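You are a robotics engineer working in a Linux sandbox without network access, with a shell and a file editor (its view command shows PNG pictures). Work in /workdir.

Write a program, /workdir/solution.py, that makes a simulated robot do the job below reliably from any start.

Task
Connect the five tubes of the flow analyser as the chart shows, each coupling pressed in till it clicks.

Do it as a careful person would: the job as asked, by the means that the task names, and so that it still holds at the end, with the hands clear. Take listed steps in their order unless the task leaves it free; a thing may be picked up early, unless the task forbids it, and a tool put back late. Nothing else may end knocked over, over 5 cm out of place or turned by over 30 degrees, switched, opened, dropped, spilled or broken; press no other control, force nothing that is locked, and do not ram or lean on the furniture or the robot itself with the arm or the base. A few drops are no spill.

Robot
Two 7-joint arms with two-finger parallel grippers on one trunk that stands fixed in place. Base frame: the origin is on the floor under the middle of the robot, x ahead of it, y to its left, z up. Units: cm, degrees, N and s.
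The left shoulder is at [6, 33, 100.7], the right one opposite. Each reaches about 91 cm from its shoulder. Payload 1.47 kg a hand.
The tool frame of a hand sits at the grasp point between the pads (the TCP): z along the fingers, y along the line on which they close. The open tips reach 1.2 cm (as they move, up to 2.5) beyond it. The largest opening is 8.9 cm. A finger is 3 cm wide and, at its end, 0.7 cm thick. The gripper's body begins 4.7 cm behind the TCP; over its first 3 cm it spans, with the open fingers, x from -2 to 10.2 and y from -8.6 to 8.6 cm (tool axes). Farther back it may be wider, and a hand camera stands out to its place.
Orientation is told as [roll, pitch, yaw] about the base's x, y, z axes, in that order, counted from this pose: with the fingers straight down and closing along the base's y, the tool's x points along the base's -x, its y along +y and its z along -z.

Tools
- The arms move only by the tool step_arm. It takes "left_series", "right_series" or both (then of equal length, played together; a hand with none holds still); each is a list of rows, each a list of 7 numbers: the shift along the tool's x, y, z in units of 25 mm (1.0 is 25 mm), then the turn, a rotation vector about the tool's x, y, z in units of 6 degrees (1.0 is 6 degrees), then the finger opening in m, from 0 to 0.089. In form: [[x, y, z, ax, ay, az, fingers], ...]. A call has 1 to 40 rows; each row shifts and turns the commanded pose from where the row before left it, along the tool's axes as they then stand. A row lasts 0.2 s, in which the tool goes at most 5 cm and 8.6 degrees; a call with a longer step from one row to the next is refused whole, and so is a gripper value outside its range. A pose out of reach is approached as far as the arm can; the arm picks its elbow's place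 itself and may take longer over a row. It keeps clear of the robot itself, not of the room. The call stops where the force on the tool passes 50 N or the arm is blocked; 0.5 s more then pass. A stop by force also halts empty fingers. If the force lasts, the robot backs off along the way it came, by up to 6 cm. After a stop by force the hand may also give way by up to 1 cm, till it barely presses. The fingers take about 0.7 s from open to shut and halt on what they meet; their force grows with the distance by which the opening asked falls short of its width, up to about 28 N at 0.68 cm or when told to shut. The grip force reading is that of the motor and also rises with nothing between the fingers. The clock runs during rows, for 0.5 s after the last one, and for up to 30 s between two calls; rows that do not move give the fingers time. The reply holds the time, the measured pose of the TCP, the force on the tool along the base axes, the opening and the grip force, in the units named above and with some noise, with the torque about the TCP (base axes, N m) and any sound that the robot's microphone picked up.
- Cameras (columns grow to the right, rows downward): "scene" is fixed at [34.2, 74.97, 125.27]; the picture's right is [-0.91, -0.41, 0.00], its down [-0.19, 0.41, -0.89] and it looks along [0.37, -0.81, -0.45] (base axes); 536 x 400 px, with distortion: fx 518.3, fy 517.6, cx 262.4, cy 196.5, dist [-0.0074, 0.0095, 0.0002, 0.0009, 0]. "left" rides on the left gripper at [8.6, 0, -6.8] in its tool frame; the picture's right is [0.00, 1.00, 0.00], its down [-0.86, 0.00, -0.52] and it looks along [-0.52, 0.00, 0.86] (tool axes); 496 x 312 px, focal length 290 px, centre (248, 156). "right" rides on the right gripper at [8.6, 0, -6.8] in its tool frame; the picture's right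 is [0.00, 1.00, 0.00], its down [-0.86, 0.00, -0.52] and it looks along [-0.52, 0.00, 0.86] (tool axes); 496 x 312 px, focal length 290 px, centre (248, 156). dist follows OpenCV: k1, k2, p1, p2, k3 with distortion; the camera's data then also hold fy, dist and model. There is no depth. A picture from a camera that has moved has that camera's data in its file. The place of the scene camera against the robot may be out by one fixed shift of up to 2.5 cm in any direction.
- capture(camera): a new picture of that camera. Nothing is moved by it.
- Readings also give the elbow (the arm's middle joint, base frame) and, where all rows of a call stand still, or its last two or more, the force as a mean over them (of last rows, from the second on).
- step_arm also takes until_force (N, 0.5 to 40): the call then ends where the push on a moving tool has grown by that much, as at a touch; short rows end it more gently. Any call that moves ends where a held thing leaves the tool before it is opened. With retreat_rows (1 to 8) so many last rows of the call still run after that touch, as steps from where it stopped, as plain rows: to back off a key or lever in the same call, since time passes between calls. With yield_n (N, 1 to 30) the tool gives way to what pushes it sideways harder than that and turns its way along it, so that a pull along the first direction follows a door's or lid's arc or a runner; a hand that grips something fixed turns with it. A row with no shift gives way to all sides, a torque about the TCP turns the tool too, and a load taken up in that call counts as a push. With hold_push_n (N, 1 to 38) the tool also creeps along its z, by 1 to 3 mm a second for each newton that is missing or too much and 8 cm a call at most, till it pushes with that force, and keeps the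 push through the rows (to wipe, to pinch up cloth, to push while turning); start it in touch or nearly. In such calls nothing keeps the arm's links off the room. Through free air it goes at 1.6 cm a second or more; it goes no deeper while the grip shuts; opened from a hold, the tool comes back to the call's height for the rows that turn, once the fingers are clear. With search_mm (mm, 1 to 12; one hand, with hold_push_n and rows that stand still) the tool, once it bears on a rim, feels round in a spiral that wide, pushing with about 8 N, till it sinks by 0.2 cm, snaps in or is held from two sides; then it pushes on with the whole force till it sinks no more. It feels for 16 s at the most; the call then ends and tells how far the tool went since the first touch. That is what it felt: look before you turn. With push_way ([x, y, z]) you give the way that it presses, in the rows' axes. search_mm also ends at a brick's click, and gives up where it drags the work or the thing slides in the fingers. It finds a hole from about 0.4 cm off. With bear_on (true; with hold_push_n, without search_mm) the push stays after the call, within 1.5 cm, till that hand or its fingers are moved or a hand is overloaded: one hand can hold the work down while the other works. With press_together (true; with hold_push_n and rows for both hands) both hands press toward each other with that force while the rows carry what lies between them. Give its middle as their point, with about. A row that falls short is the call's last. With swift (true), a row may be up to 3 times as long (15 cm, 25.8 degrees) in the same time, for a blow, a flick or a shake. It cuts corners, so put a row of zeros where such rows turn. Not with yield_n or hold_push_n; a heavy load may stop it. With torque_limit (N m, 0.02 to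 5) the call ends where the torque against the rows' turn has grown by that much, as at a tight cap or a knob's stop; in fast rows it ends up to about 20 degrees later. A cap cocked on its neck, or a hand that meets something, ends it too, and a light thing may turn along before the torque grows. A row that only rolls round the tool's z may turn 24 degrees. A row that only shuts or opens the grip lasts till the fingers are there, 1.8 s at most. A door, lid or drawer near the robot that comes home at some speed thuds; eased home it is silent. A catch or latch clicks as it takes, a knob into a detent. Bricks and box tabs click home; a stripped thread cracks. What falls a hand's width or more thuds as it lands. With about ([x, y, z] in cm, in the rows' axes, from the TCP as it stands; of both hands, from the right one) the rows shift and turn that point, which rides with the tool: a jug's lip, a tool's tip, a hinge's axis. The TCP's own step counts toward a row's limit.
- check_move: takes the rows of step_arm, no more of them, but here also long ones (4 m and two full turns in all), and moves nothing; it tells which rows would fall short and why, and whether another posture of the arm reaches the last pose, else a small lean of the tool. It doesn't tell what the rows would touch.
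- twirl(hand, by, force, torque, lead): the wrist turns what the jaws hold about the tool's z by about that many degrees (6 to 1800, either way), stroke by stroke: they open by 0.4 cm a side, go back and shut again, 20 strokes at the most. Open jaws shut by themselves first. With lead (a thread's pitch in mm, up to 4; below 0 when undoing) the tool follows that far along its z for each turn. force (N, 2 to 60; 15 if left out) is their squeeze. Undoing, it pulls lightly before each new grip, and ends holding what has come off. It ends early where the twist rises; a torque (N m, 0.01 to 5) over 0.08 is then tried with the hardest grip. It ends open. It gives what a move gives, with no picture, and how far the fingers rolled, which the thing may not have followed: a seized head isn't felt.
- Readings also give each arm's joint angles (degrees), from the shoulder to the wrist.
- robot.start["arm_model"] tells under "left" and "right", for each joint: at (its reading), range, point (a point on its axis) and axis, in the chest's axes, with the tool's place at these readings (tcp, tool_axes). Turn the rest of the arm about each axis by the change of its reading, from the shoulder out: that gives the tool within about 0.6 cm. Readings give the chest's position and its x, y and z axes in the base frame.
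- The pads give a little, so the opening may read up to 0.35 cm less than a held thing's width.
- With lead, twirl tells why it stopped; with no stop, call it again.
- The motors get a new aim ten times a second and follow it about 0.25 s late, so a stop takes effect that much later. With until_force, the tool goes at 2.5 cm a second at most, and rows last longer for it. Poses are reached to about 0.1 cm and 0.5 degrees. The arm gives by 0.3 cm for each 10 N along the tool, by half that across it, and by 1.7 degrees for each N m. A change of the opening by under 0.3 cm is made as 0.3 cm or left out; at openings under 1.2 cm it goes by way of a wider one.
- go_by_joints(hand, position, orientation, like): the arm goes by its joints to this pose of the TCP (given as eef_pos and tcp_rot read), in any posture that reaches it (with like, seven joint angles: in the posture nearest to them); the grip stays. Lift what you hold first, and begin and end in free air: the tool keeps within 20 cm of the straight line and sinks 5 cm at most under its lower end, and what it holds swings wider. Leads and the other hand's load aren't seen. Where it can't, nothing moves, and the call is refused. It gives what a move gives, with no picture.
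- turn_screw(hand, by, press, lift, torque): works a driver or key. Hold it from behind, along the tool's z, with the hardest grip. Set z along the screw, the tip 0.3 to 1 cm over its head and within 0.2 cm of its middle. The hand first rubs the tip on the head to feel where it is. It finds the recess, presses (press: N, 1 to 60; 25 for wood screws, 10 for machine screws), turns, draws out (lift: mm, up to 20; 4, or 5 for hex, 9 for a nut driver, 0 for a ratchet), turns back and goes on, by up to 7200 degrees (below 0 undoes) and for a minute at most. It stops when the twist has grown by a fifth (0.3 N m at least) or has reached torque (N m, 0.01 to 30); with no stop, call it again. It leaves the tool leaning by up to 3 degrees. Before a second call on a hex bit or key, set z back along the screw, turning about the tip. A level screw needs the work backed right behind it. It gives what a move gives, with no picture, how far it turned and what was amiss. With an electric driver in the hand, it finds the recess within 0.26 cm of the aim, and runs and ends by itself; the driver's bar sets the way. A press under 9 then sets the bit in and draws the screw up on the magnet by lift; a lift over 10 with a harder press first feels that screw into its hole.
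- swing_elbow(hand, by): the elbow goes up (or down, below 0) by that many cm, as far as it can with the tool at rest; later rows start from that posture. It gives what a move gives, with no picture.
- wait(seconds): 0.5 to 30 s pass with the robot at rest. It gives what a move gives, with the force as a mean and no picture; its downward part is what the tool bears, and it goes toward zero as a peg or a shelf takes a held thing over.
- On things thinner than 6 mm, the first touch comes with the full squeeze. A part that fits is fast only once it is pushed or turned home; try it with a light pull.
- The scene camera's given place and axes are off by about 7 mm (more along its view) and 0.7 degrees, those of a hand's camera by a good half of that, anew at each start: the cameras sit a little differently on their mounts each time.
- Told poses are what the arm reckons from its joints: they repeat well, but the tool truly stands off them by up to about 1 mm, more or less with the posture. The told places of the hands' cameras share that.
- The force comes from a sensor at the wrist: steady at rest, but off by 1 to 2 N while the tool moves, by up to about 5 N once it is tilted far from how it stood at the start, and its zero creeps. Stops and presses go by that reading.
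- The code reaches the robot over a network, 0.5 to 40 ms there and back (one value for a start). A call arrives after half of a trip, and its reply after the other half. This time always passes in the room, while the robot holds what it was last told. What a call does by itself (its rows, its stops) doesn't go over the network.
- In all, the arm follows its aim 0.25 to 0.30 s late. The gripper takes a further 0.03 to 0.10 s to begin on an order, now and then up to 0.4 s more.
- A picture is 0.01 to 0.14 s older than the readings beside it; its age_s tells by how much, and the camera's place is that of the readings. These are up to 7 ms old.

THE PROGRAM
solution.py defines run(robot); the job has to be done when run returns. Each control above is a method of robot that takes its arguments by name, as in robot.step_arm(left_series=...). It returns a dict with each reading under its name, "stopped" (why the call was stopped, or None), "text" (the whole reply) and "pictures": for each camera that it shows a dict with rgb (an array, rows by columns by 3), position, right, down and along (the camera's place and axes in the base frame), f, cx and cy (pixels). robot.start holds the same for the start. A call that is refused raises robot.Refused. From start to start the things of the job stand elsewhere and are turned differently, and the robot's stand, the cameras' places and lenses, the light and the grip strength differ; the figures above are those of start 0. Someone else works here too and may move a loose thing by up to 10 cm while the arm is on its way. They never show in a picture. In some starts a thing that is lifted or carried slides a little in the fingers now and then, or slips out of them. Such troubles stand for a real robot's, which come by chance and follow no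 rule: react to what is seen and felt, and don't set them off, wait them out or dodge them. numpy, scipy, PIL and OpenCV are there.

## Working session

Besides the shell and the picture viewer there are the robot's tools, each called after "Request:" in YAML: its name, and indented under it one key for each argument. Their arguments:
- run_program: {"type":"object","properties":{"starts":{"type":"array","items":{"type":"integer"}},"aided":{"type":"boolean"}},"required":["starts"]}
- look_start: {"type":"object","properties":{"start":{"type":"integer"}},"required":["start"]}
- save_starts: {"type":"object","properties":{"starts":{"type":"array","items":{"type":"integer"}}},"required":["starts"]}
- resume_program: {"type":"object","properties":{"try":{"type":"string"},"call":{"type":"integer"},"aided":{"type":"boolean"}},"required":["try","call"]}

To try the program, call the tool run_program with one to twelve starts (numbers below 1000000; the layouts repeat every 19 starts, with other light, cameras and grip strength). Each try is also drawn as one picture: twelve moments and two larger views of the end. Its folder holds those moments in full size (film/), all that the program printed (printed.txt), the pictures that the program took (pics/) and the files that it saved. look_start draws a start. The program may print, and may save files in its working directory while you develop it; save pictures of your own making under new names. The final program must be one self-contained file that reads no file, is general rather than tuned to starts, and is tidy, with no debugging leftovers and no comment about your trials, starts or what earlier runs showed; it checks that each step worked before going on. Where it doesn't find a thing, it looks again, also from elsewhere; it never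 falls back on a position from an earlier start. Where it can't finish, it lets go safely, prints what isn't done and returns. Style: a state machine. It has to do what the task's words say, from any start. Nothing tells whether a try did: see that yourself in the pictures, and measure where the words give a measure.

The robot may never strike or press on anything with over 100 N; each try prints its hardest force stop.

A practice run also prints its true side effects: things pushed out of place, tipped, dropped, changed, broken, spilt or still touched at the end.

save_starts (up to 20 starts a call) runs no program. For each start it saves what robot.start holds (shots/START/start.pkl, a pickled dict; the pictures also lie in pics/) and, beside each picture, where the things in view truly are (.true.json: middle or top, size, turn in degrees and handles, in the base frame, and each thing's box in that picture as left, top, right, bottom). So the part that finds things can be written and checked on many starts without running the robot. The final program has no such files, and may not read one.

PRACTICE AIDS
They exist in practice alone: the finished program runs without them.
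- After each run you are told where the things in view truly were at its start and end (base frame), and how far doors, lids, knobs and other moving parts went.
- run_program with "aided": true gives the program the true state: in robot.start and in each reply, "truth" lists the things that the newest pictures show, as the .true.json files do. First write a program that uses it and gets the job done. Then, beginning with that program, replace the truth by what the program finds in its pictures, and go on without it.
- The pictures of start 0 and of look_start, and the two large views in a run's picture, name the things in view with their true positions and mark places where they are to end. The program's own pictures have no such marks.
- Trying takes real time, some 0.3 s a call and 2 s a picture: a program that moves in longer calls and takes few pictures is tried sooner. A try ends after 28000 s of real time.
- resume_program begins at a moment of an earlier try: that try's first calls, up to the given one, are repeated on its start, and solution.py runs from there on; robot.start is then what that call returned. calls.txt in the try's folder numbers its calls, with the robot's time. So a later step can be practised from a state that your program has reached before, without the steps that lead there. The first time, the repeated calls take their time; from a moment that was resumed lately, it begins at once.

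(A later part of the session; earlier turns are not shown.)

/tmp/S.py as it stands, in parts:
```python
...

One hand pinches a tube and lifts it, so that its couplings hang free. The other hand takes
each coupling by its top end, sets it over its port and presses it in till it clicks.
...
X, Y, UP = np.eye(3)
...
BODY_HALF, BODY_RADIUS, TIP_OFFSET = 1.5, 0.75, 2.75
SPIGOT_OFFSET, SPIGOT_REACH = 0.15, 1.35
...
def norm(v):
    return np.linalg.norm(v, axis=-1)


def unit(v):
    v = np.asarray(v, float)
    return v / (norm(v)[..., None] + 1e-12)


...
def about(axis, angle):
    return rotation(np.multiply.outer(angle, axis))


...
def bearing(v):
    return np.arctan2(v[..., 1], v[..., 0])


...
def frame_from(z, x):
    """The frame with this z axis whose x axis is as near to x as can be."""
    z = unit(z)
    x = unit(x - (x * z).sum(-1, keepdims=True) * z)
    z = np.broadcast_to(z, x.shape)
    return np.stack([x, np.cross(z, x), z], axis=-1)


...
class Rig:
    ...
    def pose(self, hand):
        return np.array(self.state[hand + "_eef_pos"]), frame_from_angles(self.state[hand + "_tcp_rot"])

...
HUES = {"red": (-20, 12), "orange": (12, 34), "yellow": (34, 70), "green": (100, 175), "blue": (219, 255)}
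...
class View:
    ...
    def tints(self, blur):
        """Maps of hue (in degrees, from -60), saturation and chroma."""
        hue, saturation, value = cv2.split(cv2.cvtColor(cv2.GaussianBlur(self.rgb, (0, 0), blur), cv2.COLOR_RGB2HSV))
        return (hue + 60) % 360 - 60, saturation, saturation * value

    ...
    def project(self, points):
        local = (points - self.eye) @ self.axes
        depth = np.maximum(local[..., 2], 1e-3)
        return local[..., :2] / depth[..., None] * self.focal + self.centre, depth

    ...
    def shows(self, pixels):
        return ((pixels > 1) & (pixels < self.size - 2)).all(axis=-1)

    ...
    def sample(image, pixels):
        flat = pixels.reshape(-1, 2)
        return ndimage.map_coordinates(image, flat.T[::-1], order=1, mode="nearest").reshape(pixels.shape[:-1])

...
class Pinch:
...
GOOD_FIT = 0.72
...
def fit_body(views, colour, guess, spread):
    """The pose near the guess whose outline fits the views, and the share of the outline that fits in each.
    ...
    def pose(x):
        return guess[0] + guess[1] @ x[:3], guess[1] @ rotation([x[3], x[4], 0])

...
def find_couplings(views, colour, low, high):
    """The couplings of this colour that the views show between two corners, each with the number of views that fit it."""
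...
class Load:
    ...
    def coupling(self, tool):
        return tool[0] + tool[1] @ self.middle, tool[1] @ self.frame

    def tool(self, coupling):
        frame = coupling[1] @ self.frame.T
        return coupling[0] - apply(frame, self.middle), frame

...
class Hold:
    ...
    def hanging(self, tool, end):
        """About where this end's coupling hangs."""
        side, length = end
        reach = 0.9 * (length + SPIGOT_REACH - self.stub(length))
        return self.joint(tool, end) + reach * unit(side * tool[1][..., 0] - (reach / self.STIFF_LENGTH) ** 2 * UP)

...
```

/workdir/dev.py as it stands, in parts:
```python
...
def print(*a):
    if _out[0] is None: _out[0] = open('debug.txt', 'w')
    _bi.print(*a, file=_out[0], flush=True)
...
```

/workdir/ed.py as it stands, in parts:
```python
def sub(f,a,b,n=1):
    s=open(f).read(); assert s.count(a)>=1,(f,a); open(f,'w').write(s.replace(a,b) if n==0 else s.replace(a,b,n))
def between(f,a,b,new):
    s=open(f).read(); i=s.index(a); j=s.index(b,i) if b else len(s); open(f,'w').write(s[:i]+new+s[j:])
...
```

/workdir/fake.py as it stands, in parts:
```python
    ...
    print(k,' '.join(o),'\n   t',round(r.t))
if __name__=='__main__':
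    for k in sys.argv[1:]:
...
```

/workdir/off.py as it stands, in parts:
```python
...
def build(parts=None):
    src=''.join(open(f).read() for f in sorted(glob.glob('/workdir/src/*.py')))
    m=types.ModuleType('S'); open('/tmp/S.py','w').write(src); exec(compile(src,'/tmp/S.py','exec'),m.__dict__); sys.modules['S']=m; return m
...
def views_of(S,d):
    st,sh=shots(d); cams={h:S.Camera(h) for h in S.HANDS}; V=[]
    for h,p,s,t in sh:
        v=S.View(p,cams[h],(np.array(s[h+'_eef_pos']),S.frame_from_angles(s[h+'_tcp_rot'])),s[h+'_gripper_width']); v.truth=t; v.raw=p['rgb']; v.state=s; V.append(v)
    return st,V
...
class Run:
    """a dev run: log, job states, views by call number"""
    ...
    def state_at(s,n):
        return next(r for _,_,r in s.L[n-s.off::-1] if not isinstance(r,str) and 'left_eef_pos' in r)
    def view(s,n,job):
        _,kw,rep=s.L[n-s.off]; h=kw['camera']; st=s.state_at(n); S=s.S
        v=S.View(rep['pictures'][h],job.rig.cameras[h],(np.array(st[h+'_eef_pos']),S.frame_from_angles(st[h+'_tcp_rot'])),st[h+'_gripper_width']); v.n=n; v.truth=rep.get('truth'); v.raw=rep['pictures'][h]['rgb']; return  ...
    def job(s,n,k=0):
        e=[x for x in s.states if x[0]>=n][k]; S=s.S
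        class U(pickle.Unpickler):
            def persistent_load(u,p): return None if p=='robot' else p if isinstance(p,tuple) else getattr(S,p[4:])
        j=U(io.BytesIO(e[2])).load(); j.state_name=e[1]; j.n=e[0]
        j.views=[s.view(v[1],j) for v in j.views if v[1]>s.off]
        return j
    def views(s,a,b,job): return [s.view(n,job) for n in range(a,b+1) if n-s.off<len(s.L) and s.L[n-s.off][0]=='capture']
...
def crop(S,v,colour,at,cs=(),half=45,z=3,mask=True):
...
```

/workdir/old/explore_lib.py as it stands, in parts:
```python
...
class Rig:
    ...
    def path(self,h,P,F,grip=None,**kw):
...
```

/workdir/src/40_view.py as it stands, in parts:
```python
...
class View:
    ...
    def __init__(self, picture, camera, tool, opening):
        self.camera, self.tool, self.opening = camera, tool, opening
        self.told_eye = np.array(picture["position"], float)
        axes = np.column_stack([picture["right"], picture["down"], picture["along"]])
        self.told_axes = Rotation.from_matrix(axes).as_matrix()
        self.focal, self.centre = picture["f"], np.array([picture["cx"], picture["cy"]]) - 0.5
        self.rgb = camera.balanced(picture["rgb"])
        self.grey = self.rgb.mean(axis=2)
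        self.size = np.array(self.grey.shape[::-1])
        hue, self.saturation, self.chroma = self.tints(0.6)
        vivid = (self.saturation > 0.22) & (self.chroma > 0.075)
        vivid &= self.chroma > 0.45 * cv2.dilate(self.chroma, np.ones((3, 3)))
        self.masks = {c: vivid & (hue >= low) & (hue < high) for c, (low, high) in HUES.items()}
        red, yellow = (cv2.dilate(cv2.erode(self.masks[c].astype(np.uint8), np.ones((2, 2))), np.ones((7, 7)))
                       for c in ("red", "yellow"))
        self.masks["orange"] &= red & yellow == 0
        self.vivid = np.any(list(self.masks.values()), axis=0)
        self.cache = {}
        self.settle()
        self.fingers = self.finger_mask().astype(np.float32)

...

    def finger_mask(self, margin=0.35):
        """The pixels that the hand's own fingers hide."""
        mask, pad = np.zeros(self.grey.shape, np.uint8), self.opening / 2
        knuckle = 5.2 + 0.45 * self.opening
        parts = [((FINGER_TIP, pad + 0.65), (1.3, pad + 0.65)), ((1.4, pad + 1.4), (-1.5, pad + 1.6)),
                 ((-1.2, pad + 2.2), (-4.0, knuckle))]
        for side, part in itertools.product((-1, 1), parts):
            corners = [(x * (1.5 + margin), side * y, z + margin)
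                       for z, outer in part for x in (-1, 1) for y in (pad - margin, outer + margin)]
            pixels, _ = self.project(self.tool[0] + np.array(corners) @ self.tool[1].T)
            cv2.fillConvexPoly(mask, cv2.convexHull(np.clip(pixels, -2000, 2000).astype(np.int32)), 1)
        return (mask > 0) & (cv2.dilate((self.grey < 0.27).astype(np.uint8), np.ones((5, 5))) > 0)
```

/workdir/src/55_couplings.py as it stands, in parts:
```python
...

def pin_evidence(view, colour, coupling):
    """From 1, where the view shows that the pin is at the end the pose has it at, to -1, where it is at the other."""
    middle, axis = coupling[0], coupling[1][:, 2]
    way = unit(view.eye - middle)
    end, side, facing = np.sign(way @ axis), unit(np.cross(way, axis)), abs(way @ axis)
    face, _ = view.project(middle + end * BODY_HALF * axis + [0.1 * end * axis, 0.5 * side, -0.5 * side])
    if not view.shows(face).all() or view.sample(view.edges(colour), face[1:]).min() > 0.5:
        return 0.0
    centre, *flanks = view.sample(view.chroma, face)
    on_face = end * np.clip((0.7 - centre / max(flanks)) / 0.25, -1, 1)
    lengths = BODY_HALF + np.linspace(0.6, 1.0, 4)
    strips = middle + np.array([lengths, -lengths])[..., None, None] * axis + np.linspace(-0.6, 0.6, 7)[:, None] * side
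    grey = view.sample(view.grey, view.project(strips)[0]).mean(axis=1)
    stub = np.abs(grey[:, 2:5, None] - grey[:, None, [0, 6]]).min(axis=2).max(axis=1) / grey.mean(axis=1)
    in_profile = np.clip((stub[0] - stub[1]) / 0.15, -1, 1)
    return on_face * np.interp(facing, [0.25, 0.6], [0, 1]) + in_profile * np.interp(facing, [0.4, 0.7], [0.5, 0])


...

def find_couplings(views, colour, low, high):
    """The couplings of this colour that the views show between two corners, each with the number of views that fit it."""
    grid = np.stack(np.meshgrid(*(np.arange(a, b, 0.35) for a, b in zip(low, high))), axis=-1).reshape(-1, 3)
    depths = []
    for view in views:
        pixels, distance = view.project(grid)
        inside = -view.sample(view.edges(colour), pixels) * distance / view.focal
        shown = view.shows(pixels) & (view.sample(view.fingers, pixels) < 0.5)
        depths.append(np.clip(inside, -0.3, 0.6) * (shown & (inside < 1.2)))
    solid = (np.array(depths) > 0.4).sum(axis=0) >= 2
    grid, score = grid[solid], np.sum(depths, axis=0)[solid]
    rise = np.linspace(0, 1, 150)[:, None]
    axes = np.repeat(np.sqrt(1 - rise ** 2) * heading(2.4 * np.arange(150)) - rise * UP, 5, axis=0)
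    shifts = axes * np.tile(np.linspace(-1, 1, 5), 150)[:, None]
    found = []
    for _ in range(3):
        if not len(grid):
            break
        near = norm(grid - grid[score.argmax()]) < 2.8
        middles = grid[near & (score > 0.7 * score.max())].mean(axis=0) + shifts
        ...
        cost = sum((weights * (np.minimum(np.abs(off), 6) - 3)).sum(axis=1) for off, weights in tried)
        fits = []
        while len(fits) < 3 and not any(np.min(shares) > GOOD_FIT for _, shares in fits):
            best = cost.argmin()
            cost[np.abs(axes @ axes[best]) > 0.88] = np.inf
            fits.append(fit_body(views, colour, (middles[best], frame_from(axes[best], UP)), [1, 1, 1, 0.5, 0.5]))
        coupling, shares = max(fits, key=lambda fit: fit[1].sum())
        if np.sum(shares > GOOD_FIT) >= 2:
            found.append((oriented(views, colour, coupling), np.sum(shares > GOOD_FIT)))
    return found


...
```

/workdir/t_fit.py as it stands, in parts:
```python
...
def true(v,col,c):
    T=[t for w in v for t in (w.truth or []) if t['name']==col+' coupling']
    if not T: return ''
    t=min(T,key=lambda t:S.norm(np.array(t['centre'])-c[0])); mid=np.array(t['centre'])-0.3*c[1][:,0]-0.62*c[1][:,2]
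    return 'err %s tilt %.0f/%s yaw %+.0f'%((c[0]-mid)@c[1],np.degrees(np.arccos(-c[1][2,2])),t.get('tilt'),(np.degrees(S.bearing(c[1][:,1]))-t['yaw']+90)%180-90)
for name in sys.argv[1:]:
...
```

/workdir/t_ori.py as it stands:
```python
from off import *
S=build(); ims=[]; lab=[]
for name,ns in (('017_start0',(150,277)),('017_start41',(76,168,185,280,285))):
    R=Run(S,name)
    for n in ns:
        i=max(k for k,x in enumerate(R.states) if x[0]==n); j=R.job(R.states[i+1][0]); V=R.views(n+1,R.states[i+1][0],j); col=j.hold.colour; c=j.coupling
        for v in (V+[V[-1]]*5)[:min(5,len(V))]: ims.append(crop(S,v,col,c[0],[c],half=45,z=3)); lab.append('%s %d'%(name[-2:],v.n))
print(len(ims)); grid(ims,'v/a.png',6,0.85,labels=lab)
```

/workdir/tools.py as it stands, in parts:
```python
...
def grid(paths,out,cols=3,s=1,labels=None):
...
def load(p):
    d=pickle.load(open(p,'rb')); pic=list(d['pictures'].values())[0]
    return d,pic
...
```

View /workdir/v/a.png

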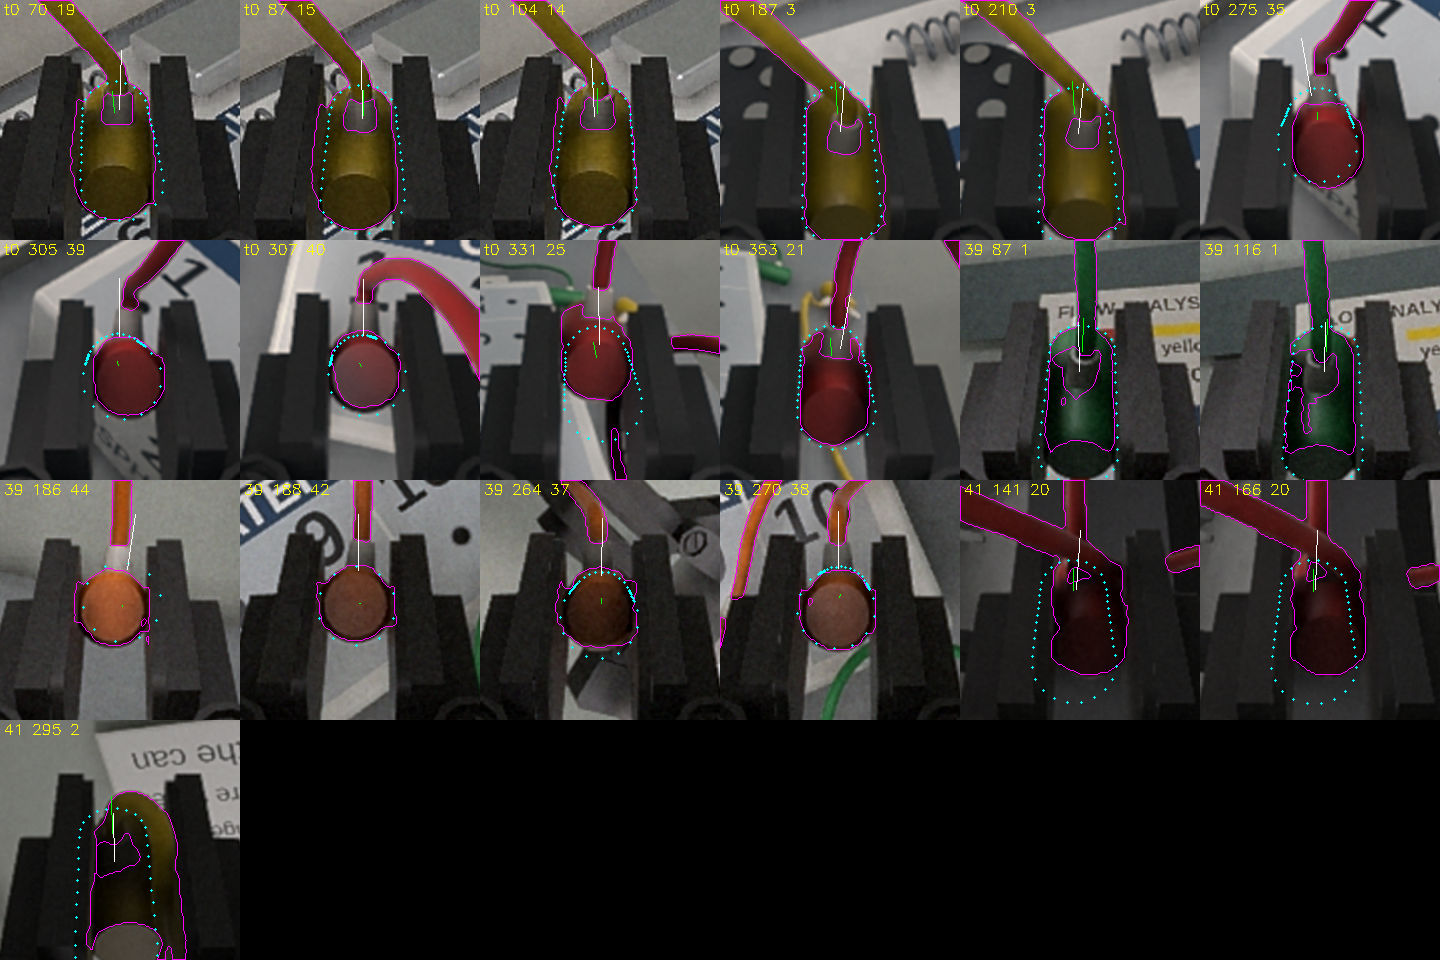

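```bash
cd /workdir && ls runs | tail -12 && cat > hs.py <<'E'
# builds in-hand sample set: (name, n, view pieces, colour, prior in tool, truth in tool)
from off import *
def true_in_hand(S,v,col,prior):
    T=[t for t in (v.truth or []) if t['name']==col+' coupling']
    if not T: return None
    t=min(T,key=lambda t:S.norm(np.array(t['centre'])-v.tool[0]))
    if S.norm(np.array(t['centre'])-v.tool[0])>6: return None
    s=np.radians(np.arange(-30,90,0.25)); ax=np.stack([-np.sin(s),0*s,np.cos(s)],-1)
    tilt=np.degrees(np.arccos(-(ax@v.tool[1].T)[:,2])); p=np.arctan2(-prior[1][0,2],prior[1][2,2])
    i=np.argmin(np.abs(tilt-t.get('tilt',0))+0.03*np.degrees(np.abs(s-p))); f=S.frame_from(ax[i],S.X)
    sens=abs(np.gradient(tilt)[i])/0.25
    return (np.array(t['centre'])-v.tool[0])@v.tool[1]-0.3*f[:,0]-0.62*f[:,2],f,sens
def samples(S,names):
    for name in names:
        R=Run(S,name); last=None
        for n in range(1,len(R.L)):
            nm,kw,rep=R.L[n]
            if nm!='capture': continue
            st=R.state_at(n+R.off); h=kw['camera']
            if not 1.3<st[h+'_gripper_width']<1.65: continue
            k=max(i for i,x in enumerate(R.states) if x[0]<n+R.off); j=R.job(R.states[k][0],[x[1] for x in R.states if x[0]>=R.states[k][0]].index(R.states[k][1])); v=R.view(n+R.off,j)
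            col=(j.load or j.hold).colour
            if j.load: pr=last
            else:
                # planned grip: the last two glides aimed at grip_pose, so the prior is the nominal grip
                V=j.views+R.views(j.n+1,n-1,j); c,_=S.fit_body(V,col,j.coupling,[0.7,0.7,0.7,0.2,0.2])
                m,a=(c[0]-v.tool[0])@v.tool[1],c[1][:,2]@v.tool[1]; pr=last=(m,S.frame_from(a*[1,0,1],S.X))
            yield name[-2:]+'/%d'%n,v,col,pr,true_in_hand(S,v,col,pr),j.state_name
if __name__=='__main__':
    S=build()
    sl=lambda f:np.degrees(np.arctan2(-f[0,2],f[2,2]))
    for nm,v,col,pr,t,st in samples(S,sys.argv[1:]):
        if t is None: print(nm,col,'no truth'); continue
        tip=(pr[0]+2.75*pr[1][:,2]-t[0]-2.75*t[1][:,2])@t[1]
        print(nm,st,col,'w',v.opening,'prior',pr[0],'%.0f'%sl(pr[1]),'true',t[0],'%.0f'%sl(t[1]),'sens %.1f'%t[2],'tip err',tip)
E
python3 hs.py 016_start0 016_start39 016_start41 017_start0 017_start39 017_start41 2>&1 | tail -40
```

```text
014_start51
014_start52
014_start53
014_start54
014_start55
015_start56
016_start0
016_start39
016_start41
017_start0
017_start39
017_start41
t0/75 take yellow w 1.48 prior [-0.34  0.03  1.84] 14 true [-0.36  0.11  1.68] 13 sens 1.0 tip err [-0.02 -0.08  0.15]
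t0/77 plug yellow w 1.48 prior [-0.34  0.03  1.84] 14 true [-0.28  0.09  1.71] 12 sens 1.0 tip err [-0.16 -0.07  0.14]
t0/82 plug yellow w 1.48 prior [-0.34  0.03  1.84] 14 true [-0.38  0.1   1.74] 12 sens 1.0 tip err [-0.03 -0.08  0.09]
t0/87 plug yellow w 1.48 prior [-0.34  0.03  1.84] 14 true [-0.31  0.13  1.73] 13 sens 1.0 tip err [-0.08 -0.11  0.11]
39/79 take yellow w 1.47 prior [-0.28  0.03  2.22] 37 true [-0.39 -0.06  2.07] 38 sens 1.0 tip err [0.18 0.09 0.05]
39/81 plug yellow w 1.47 prior [-0.28  0.03  2.22] 37 true [-0.3  -0.05  2.13] 37 sens 1.0 tip err [0.06 0.08 0.05]
39/86 plug yellow w 1.47 prior [-0.28  0.03  2.22] 37 true [-0.33 -0.09  2.09] 38 sens 1.0 tip err [0.15 0.12 0.07]
39/91 plug yellow w 1.47 prior [-0.28  0.03  2.22] 37 true [-0.31 -0.09  2.07] 39 sens 1.0 tip err [0.18 0.12 0.09]
41/60 take red w 1.51 prior [-0.14  0.04  1.54] 13 true [-1.11  0.07  1.3 ] -30 sens 0.9 tip err [-1.17 -0.04 -0.06]
41/115 take orange w 1.51 prior [-0.33  0.04  1.75] 14 true [-0.02 -0.12  0.86] 31 sens 1.0 tip err [0.98 0.17 0.81]
41/138 take orange w 1.57 prior [-0.22 -0.07  2.06] 31 true [0.39 0.14 2.93] -18 sens 1.0 tip err [-2.4  -0.21 -2.  ]
41/143 plug orange w 1.51 prior [-0.22 -0.07  2.06] 31 true [ 0.28 -0.01  3.1 ] -20 sens 1.0 tip err [-2.26 -0.06 -2.18]
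41/148 plug orange w 1.49 prior [-0.22 -0.07  2.06] 31 true [ 0.81 -0.1   2.75] -30 sens 1.0 tip err [-2.96  0.03 -2.54]
41/153 plug orange w 1.49 prior [-0.22 -0.07  2.06] 31 true [ 0.76 -0.09  2.71] -30 sens 1.0 tip err [-2.94  0.02 -2.49]
t0/70 take yellow w 1.48 prior [-0.35  0.01  1.87] 14 true [-0.32  0.03  1.76] 14 sens 1.0 tip err [-0.02 -0.02  0.12]
t0/87 take yellow w 1.48 prior [-0.31  0.05  1.69] 14 true [-0.29  0.02  1.51] 13 sens 1.0 tip err [-0.05  0.03  0.18]
t0/104 take yellow w 1.48 prior [-0.28 -0.08  1.69] 14 true [-0.28 -0.01  1.55] 13 sens 1.0 tip err [-0.02 -0.07  0.13]
t0/187 take yellow w 1.48 prior [-0.45  0.06  1.57] 3 true [-0.31 -0.04  1.19] 2 sens 1.0 tip err [-0.13  0.1   0.39]
t0/210 take yellow w 1.48 prior [-0.43 -0.09  1.46] 3 true [-0.32  0.01  1.31] 3 sens 1.0 tip err [-0.12 -0.1   0.15]
t0/275 take red w 1.51 prior [-0.24 -0.    2.05] 32 true [-0.19 -0.06  1.86] 32 sens 1.0 tip err [0.07 0.05 0.19]
t0/305 take red w 1.48 prior [-0.19  0.05  2.11] 37 true [-0.14 -0.    1.96] 38 sens 1.0 tip err [0.1  0.05 0.16]
t0/307 plug red w 1.48 prior [-0.19  0.05  2.11] 37 true [-0.07  0.02  1.92] 38 sens 1.0 tip err [0.04 0.03 0.24]
t0/331 take red w 1.48 prior [-0.25 -0.04  2.  ] 25 true [0.16 0.03 2.58] 24 sens 1.0 tip err [-0.67 -0.07 -0.37]
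t0/353 take red w 1.48 prior [-0.28 -0.05  1.87] 20 true [-0.37 -0.03  1.84] 20 sens 1.0 tip err [ 0.09 -0.03 -0.  ]
39/87 take green w 1.47 prior [-0.41 -0.01  1.53] 3 true [-0.36  0.    1.5 ] -1 sens 1.0 tip err [-0.24 -0.01  0.03]
39/116 take green w 1.47 prior [-0.37  0.06  1.53] 3 true [-0.37  0.04  1.37] -1 sens 1.0 tip err [-0.24  0.02  0.15]
39/186 take orange w 1.47 prior [-0.29  0.03  2.25] 43 true [-0.33  0.05  2.3 ] 43 sens 1.0 tip err [-0.   -0.03 -0.07]
39/188 plug orange w 1.47 prior [-0.29  0.03  2.25] 43 true [-0.4   0.02  2.3 ] 43 sens 0.3 tip err [ 0.02  0.01 -0.11]
39/264 take orange w 1.53 prior [-0.26 -0.04  2.24] 37 true [-0.31 -0.03  2.16] 35 sens 0.4 tip err [-0.06 -0.01  0.03]
39/270 plug orange w 1.47 prior [-0.26 -0.04  2.24] 37 true [-0.28 -0.02  2.22] 36 sens 1.0 tip err [-0.03 -0.02  0.  ]
41/141 take red w 1.49 prior [-0.29  0.    1.91] 20 true [-0.24 -0.1   1.94] 24 sens 0.4 tip err [ 0.14  0.1  -0.02]
41/166 take red w 1.49 prior [-0.25 -0.03  1.86] 20 true [-0.15 -0.06  1.92] 22 sens 0.4 tip err [-0.04  0.03 -0.02]
41/295 take yellow w 1.49 prior [-0.5  -0.09  1.48] 3 true [-0.5  -0.13  1.3 ] 6 sens 1.0 tip err [0.18 0.04 0.17]
```

```bash
cd /workdir && python3 t_ori.py
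```

```text
23
```

View /workdir/v/a.png

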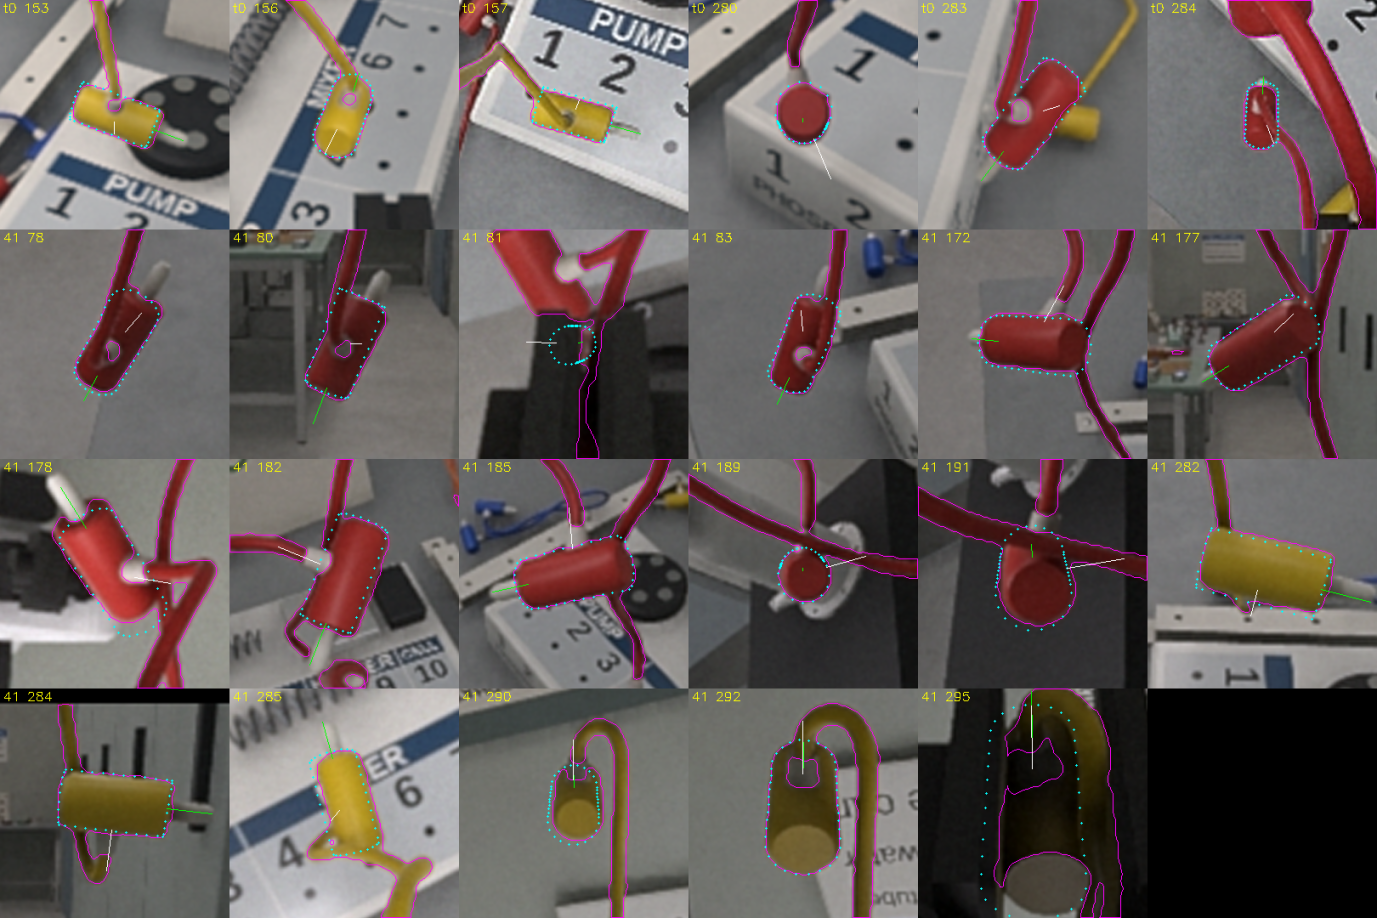

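```bash
cd /workdir && cp -r src old/src_ctx4 && cat ed.py && python3 - <<'E'
from ed import *
between(C,'def pin_evidence','def find_couplings','''def meets_body(eye, rays, middle, axis, margin=0.0):
    """How far each unit ray from the eye goes till it meets the body (infinite if it misses), and whether it meets a face."""
    start = eye - middle
    height, climb = (start * axis).sum(-1), (rays * axis).sum(-1) + 1e-9
    a, b = 1 - climb ** 2 + 1e-9, (start * rays).sum(-1) - height * climb
    spread = b ** 2 - a * ((start ** 2).sum(-1) - height ** 2 - (BODY_RADIUS + margin) ** 2)
    root, half = np.sqrt(np.maximum(spread, 0)), (BODY_HALF + margin) / np.abs(climb)
    wall, face = (-b - root) / a, -height / climb - half
    enters, leaves = np.maximum(wall, face), np.minimum((root - b) / a, half - height / climb)
    return np.where((spread > 0) & (enters < leaves), enters, np.inf), face > wall


def stub_evidence(view, colour, coupling, roots, ways, pale, coloured=()):
    """How well the view shows stubs that stick out of the body from these roots: pale at some distances, coloured at others."""
    middle, axis = coupling[0], coupling[1][:, 2]
    tint = view.tint(colour)
    typical = np.median(view.sample(tint, view.project(middle + np.linspace(-1.2, 1.2, 9)[:, None] * axis)[0]))
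    if typical < 0.2 or not view.shows(view.project(middle)[0]):
        return np.zeros(len(ways))
    points = roots[:, None] + ways[:, None] * np.array([*pale, *coloured])[:, None]
    rays, distance = unit(points - view.eye), norm(points - view.eye)
    across = unit(np.cross(rays, ways[:, None]))[..., None, :] * np.array([-0.52, -0.15, 0, 0.15, 0.52])[:, None]
    pixels = view.project(points[..., None, :] + across)[0]
    hue, grey = np.minimum(1, view.sample(tint, pixels) / typical), view.sample(view.grey, pixels)
    inner, outer = (meets_body(view.eye, rays, middle, axis, margin)[0] for margin in (-0.08, 0.1))
    shown = view.shows(pixels[..., 2, :]) * (1 - view.sample(view.fingers, pixels[..., 2, :]))
    in_front, clear = np.isfinite(inner) & (inner > distance), np.isinf(outer)
    hole = np.interp(hue[..., ::4].max(axis=-1) - hue[..., 1:4].min(axis=-1), [0.1, 0.5], [-0.7, 2])
    contrast = np.abs(grey[..., 1:4, None] - grey[..., None, ::4]).min(axis=-1).max(axis=-1) / grey.mean(axis=-1)
    stub = np.interp(contrast, [0.03, 0.2], [-0.6, 0.8]) - 1.2 * np.clip(2 * hue[..., 2] - 0.8, 0, 1)
    tube = np.interp(hue[..., 1:4].max(axis=-1), [0.3, 0.7], [-2, 1])
    evidence = shown * np.where(np.arange(points.shape[1]) < len(pale), in_front * hole + clear * stub, clear * tube)
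    return evidence.sum(axis=1) / len(pale)


def oriented(views, colour, coupling):
    """The coupling's pose, turned so that its pin and its spigot are where the views show them; and how sure that is."""
    middle, axis = coupling[0], coupling[1][:, 2]
    turns = about(UP, np.linspace(-np.pi, np.pi, 72, endpoint=False))
    frames = np.concatenate([frame_from(end * axis, UP) @ turns for end in (1, -1)])
    pins, ways = frames[:, :, 2], frames[:, :, 0]
    score = 0.3 * ways[:, 2]
    for view in views:
        score += stub_evidence(view, colour, coupling, middle + BODY_HALF * pins, pins, (0.15, 0.4, 0.65, 0.9))
        score += stub_evidence(view, colour, coupling, middle - SPIGOT_OFFSET * pins, ways, (0.87, 1.03, 1.2), (1.5, 1.7))
    score = ndimage.uniform_filter1d(score.reshape(2, -1), 3, mode="wrap").ravel()
    best = frames[score.argmax()]
    rivals = (pins @ best[:, 2] < 0) | (ways @ best[:, 0] < 0.75)
    return (middle, best), score.max() - score[rivals].max()


''')
sub(C,"found.append((oriented(views, colour, coupling), np.sum(shares > GOOD_FIT)))","found.append((*oriented(views, colour, coupling), np.sum(shares > GOOD_FIT)))")
sub(V,'''    def finger_mask(''','''    def tint(self, colour):
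        """A map of the saturation of whatever has about this colour."""
        low, high = HUES[colour]
        return self.saturation * (self.hue > low - 10) * (self.hue < high + 10) * np.minimum(1, self.chroma / 0.025)

    def finger_mask(''')
sub(V,'''        hue, self.saturation, self.chroma = self.tints(0.6)''','''        self.hue, self.saturation, self.chroma = self.tints(0.6)''')
sub(V,'''vivid & (hue >= low) & (hue < high) for c''','''vivid & (self.hue >= low) & (self.hue < high) for c''')
E
cat > t_or2.py <<'E'
from off import *
import time
S=build(); ims=[]; lab=[]
try: cache=pickle.load(open('v/orcache.pkl','rb'))
except Exception: cache={}
def true(V,col,c):
    T=[t for w in V[-1:] for t in (w.truth or []) if t['name']==col+' coupling']
    if not T: T=[t for w in V for t in (w.truth or []) if t['name']==col+' coupling']
    if not T: return np.full(3,np.nan),np.nan
    t=min(T,key=lambda t:S.norm(np.array(t['centre'])-c[0])); mid=np.array(t['centre'])-0.3*c[1][:,0]-0.62*c[1][:,2]
    return (c[0]-mid)@c[1],(np.degrees(S.bearing(c[1][:,1]))-t['yaw']+90)%180-90
allm=[]
for name in sys.argv[1:]:
    R=Run(S,name)
    for i,(n,st,_) in enumerate(R.states[:-1]):
        if st not in('inspect','take'): continue
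        j=R.job(n,[x[1] for x in R.states if x[0]>=n].index(st)); col=j.hold.colour
        V=[v for v in R.views(n+1,R.states[i+1][0],j) if not 1.3<v.opening<1.65]
        if len(V)<1+(st=='inspect'): continue
        if st=='take': V=j.views+V
        if (name,n,st) not in cache:
            if st=='take': c=S.fit_body(V,col,j.coupling,[0.7,0.7,0.7,0.2,0.2])[0]
            else:
                g=j.hold.hanging(j.rig.pose(j.hold.hand),j.hold.ends[0]) if j.coupling is None else j.coupling[0]
                F=S.find_couplings(V,col,g-10,g+[10,10,12]); c=min(F,key=lambda f:S.norm(f[0][0]-g)-3*f[-1])[0] if F else None
            cache[name,n,st]=c
        c=cache[name,n,st]
        if c is None: print(name[-2:],n,'none'); continue
        c,m=S.oriented(V,col,c); e,y=true(V,col,c); allm.append((m,abs(y)))
        bad=not np.abs(e).max()<0.35 or abs(y)>20
        if bad or m<1.5:
            print(name[-2:],n,st,col,len(V),'margin %.1f'%m,'err',e,'yaw %+.0f'%y,'up %.2f'%c[1][2,1],'BAD'*bad)
            for v in (V*3)[:4] if len(V)<5 else V[-4:]: ims.append(crop(S,v,col,c[0],[c],half=36,z=3,mask=False)); lab.append('%s %d'%(name[-2:],v.n))
pickle.dump(cache,open('v/orcache.pkl','wb')); allm=np.array(allm); print(len(allm),'margin pct',np.percentile(allm[:,0],[10,50,90]),'yaw',np.nanpercentile(allm[:,1],[50,75,90]))
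if ims: grid(ims[:40],'v/a.png',8,0.9,labels=lab)
E
time python3 t_or2.py 016_start0 016_start39 016_start41 017_start0 017_start39 017_start41
```

```text
def sub(f,a,b,n=1):
    s=open(f).read(); assert s.count(a)>=1,(f,a); open(f,'w').write(s.replace(a,b) if n==0 else s.replace(a,b,n))
def between(f,a,b,new):
    s=open(f).read(); i=s.index(a); j=s.index(b,i) if b else len(s); open(f,'w').write(s[:i]+new+s[j:])
H,M,A,R,V,N,T,C,J=['/workdir/src/'+f for f in ('00_head.py','10_math.py','20_arm.py','30_rig.py','40_view.py','45_analyser.py','50_tubes.py','55_couplings.py','60_job.py')]
41 52 take red 5 margin 1.5 err [-0.04 -0.07  0.86] yaw -9 up -0.42 BAD
41 105 take orange 5 margin 3.4 err [0.19 0.09 1.23] yaw -24 up 0.41 BAD
41 127 take orange 5 margin 1.2 err [-0.81 -0.21  0.98] yaw +38 up -0.50 BAD
t0 170 inspect yellow 4 margin 3.1 err [-0.17 -0.15  0.46] yaw +1 up -0.09 BAD
t0 178 take yellow 6 margin 5.2 err [-0.13 -0.01  0.46] yaw +0 up -0.17 BADTraceback (most recent call last):
  File "/workdir/t_or2.py", line 32, in <module>
    print(name[-2:],n,st,col,len(V),'margin %.1f'%m,'err',e,'yaw %+.0f'%y,'up %.2f'%c[1][2,1],'BAD'*bad)
                                                                                              ~~~~~^~~~
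TypeError: can't multiply sequence by non-int of type 'numpy.bool'

real	0m14.838s
user	0m18.740s
sys	0m0.375s
```

```bash
cd /workdir && sed -i "s/'BAD'\*bad/'BAD'*int(bad)/" t_or2.py && time python3 t_or2.py 016_start0 016_start39 016_start41 017_start0 017_start39 017_start41
```

```text
41 52 take red 5 margin 1.5 err [-0.04 -0.07  0.86] yaw -9 up -0.42 BAD
41 105 take orange 5 margin 3.4 err [0.19 0.09 1.23] yaw -24 up 0.41 BAD
41 127 take orange 5 margin 1.2 err [-0.81 -0.21  0.98] yaw +38 up -0.50 BAD
t0 170 inspect yellow 4 margin 3.1 err [-0.17 -0.15  0.46] yaw +1 up -0.09 BAD
t0 178 take yellow 6 margin 5.2 err [-0.13 -0.01  0.46] yaw +0 up -0.17 BAD
t0 333 inspect red 3 margin 0.2 err [-0.04 -0.18 -0.  ] yaw -1 up 0.08 
41 185 take red 7 margin 1.1 err [0.11 0.11 0.01] yaw -3 up -0.83 
41 243 inspect yellow 3 margin 0.0 err [ 0.2  0.  -0.3] yaw +46 up 0.00 BAD
41 280 inspect yellow 3 margin 0.0 err [0.06 0.29 0.04] yaw -21 up 0.96 BAD
74 margin pct [1.62 3.58 5.97] yaw [1.86 4.39 9.12]
real	0m37.379s
user	0m44.869s
sys	0m0.372s
```

View /workdir/v/a.png

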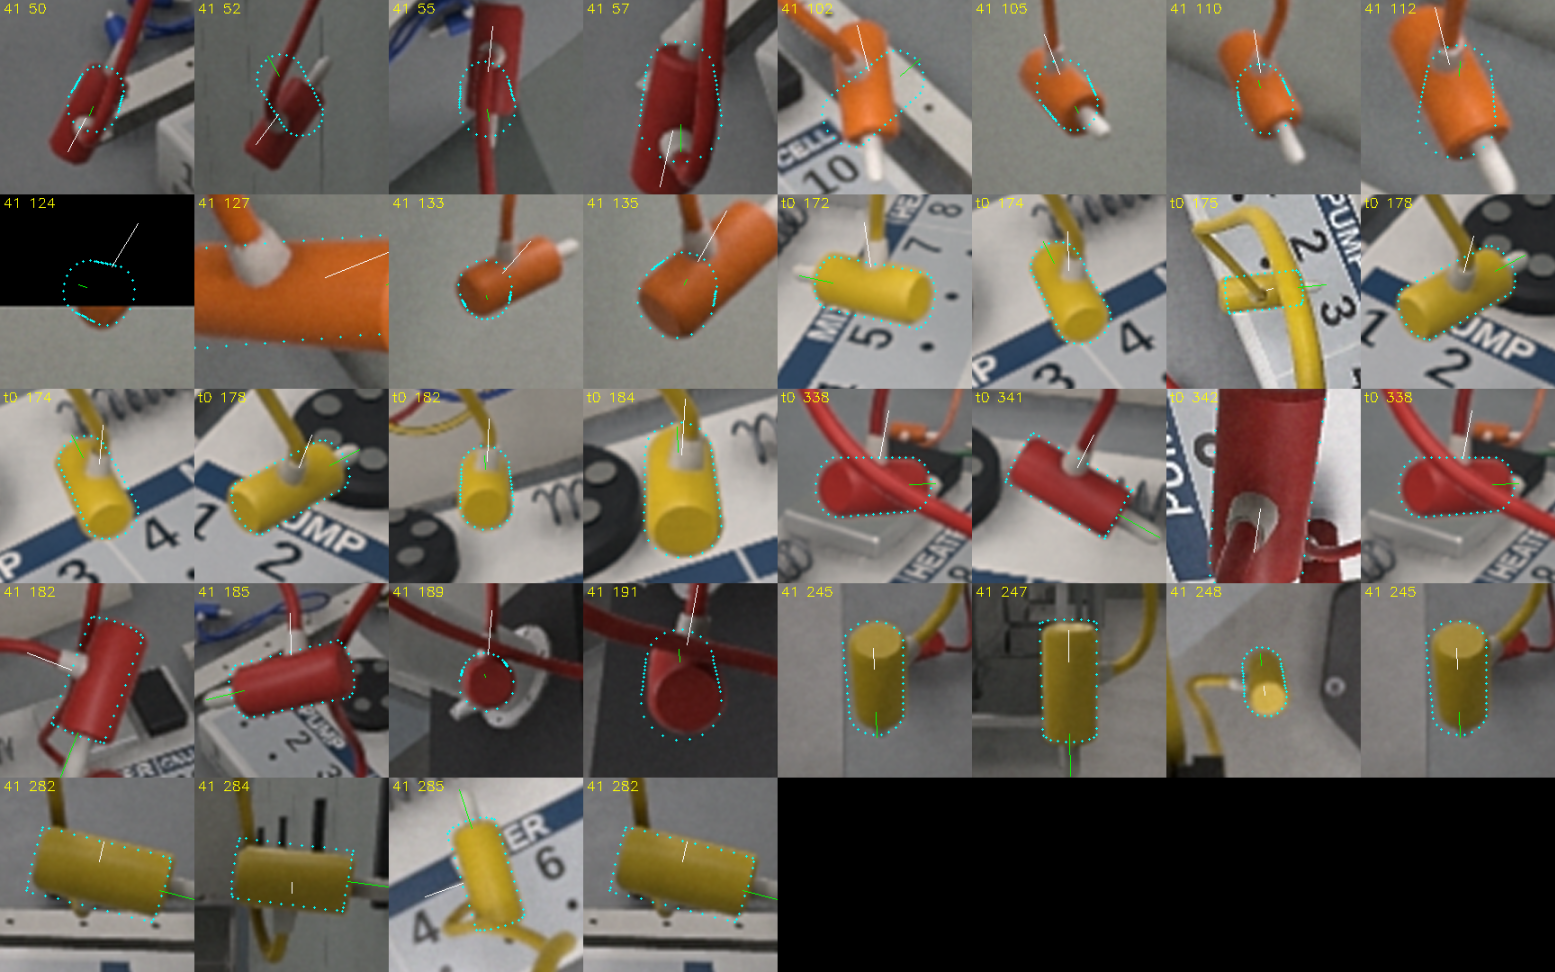

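```bash
cd /workdir && cat > /tmp/t.py <<'E'
import sys; sys.path.insert(0,'/workdir')
from off import *
S=build(); cache=pickle.load(open('v/orcache.pkl','rb')); R=Run(S,'017_start41'); ims=[]
for n in (243,280):
    i=max(k for k,x in enumerate(R.states) if x[0]==n); j=R.job(R.states[i+1][0]); V=R.views(n+1,R.states[i+1][0],j); c=cache['017_start41',n,'inspect']
    fr=S.frame_from(c[1][:,2],S.UP)@S.about(S.UP,np.linspace(-np.pi,np.pi,24,endpoint=False)); pins,ways=fr[:,:,2],fr[:,:,0]
    for v in V:
        print(v.n,S.stub_evidence(v,'yellow',c,c[0]-0.15*pins,ways,(0.87,1.03,1.2),(1.5,1.7)).round(1))
        ims.append(crop(S,v,'yellow',c[0],[c],half=36,z=4,mask=False))
        v2=types.SimpleNamespace(rgb=np.dstack([v.tint('yellow')]*3),project=v.project,eye=v.eye); ims.append(crop(S,v2,'yellow',c[0],[c],half=36,z=4,mask=False))
grid(ims,'v/a.png',6,0.8)
E
python3 /tmp/t.py
```

```text
245 [0. 0. 0. 0. 0. 0. 0. 0. 0. 0. 0. 0. 0. 0. 0. 0. 0. 0. 0. 0. 0. 0. 0. 0.]
247 [0. 0. 0. 0. 0. 0. 0. 0. 0. 0. 0. 0. 0. 0. 0. 0. 0. 0. 0. 0. 0. 0. 0. 0.]
248 [0. 0. 0. 0. 0. 0. 0. 0. 0. 0. 0. 0. 0. 0. 0. 0. 0. 0. 0. 0. 0. 0. 0. 0.]
282 [-1.1 -0.1  0.   0.   0.   0.  -1.3 -1.5 -1.7 -1.9 -1.9 -1.7 -1.5 -1.8 -0.7 -0.7 -0.7 -0.7 -1.6 -0.8 -0.8 -0.6 -0.5 -1. ]
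284 [ 0.5 -0.3 -1.2 -1.3  0.   0.   0.   0.   0.  -1.3 -1.2 -0.9 -0.8 -1.3 -0.8 -1.3 -1.4 -0.4 -0.7 -0.7 -1.3 -1.7 -0.3  0.2]
285 [ 0.   0.   0.1 -1.1 -0.8 -0.8 -0.7 -0.9 -0.8 -1.1 -0.2 -0.7 -0.7 -0.7 -1.5 -1.4 -1.7 -1.9 -1.9 -1.7 -1.5 -1.3  0.   0. ]
```

View /workdir/v/a.png

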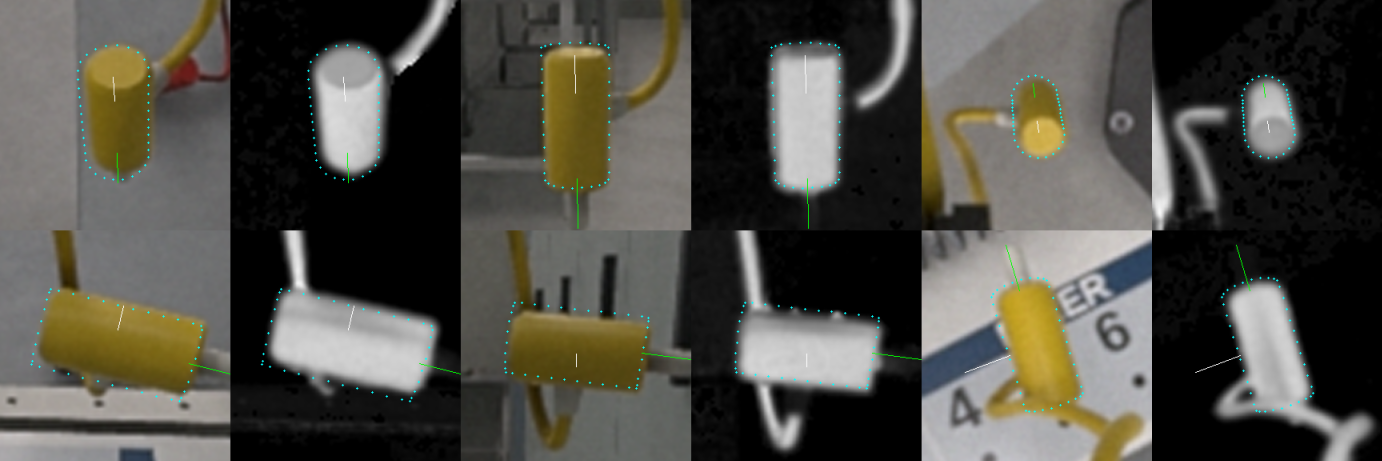

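```bash
cd /workdir && python3 - <<'E'
from ed import *
between(C,'def oriented','def find_couplings','''def oriented(views, colour, coupling):
    """The coupling's pose, turned so that its pin and its spigot are where the views show them; and how sure that is."""
    turns = about(UP, np.linspace(-np.pi, np.pi, 72, endpoint=False))
    frames = coupling[1] @ np.concatenate([turns, about(X, np.pi) @ turns])
    pins, ways = frames[:, :, 2], frames[:, :, 0]
    score = 0.3 * ways[:, 2]
    for view in views:
        seen, (share,) = fit_body([view], colour, coupling, [0.15, 0.15, 0.15, 0.01, 0.01])
        pin = stub_evidence(view, colour, seen, seen[0] + BODY_HALF * pins, pins, (0.15, 0.4, 0.65, 0.9))
        spigot = stub_evidence(view, colour, seen, seen[0] - SPIGOT_OFFSET * pins, ways, (0.87, 1.03, 1.2), (1.5, 1.7))
        score += np.interp(share, [0.2, 0.6], [0, 1]) * (pin + spigot)
    score = ndimage.uniform_filter1d(score.reshape(2, -1), 3, mode="wrap").ravel()
    best = frames[score.argmax()]
    rivals = (pins @ best[:, 2] < 0) | (ways @ best[:, 0] < 0.75)
    return (coupling[0], best), score.max() - score[rivals].max()


''')
sub(C,"rise = np.linspace(0, 1, 150)[:, None]","rise = np.linspace(0, 0.997, 150)[:, None]")
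sub(C,'''    if typical < 0.2 or not view.shows(view.project(middle)[0]):
        return np.zeros(len(ways))
''','')
sub(C,"/ typical), view","/ max(typical, 0.2)), view")
sub(C,"[0.3, 0.7], [-2, 1])","[0.25, 0.65], [-1.3, 1.3])")
E
rm v/orcache.pkl; time python3 t_or2.py 017_start0 017_start39 017_start41 016_start0 016_start39
```

```text
t0 170 inspect yellow 4 margin 3.1 err [-0.13 -0.1   0.39] yaw +1 up -0.13 BAD
t0 178 take yellow 6 margin 5.5 err [-0.13 -0.01  0.46] yaw +0 up -0.17 BAD
t0 313 inspect red 3 margin 0.1 err [-0.01 -0.24 -0.02] yaw +1 up 0.09 
t0 333 inspect red 3 margin 0.3 err [-0.06 -0.16 -0.01] yaw -3 up 0.01 
41 280 inspect yellow 3 margin 0.9 err [-0.02 -0.22  0.07] yaw +3 up -0.18 
t0 93 inspect yellow 3 margin 1.4 err [-0.16  0.07  0.27] yaw +2 up -0.52 
68 margin pct [2.02 4.1  6.07] yaw [1.78 4.13 6.37]
real	0m39.487s
user	0m46.443s
sys	0m0.395s
```

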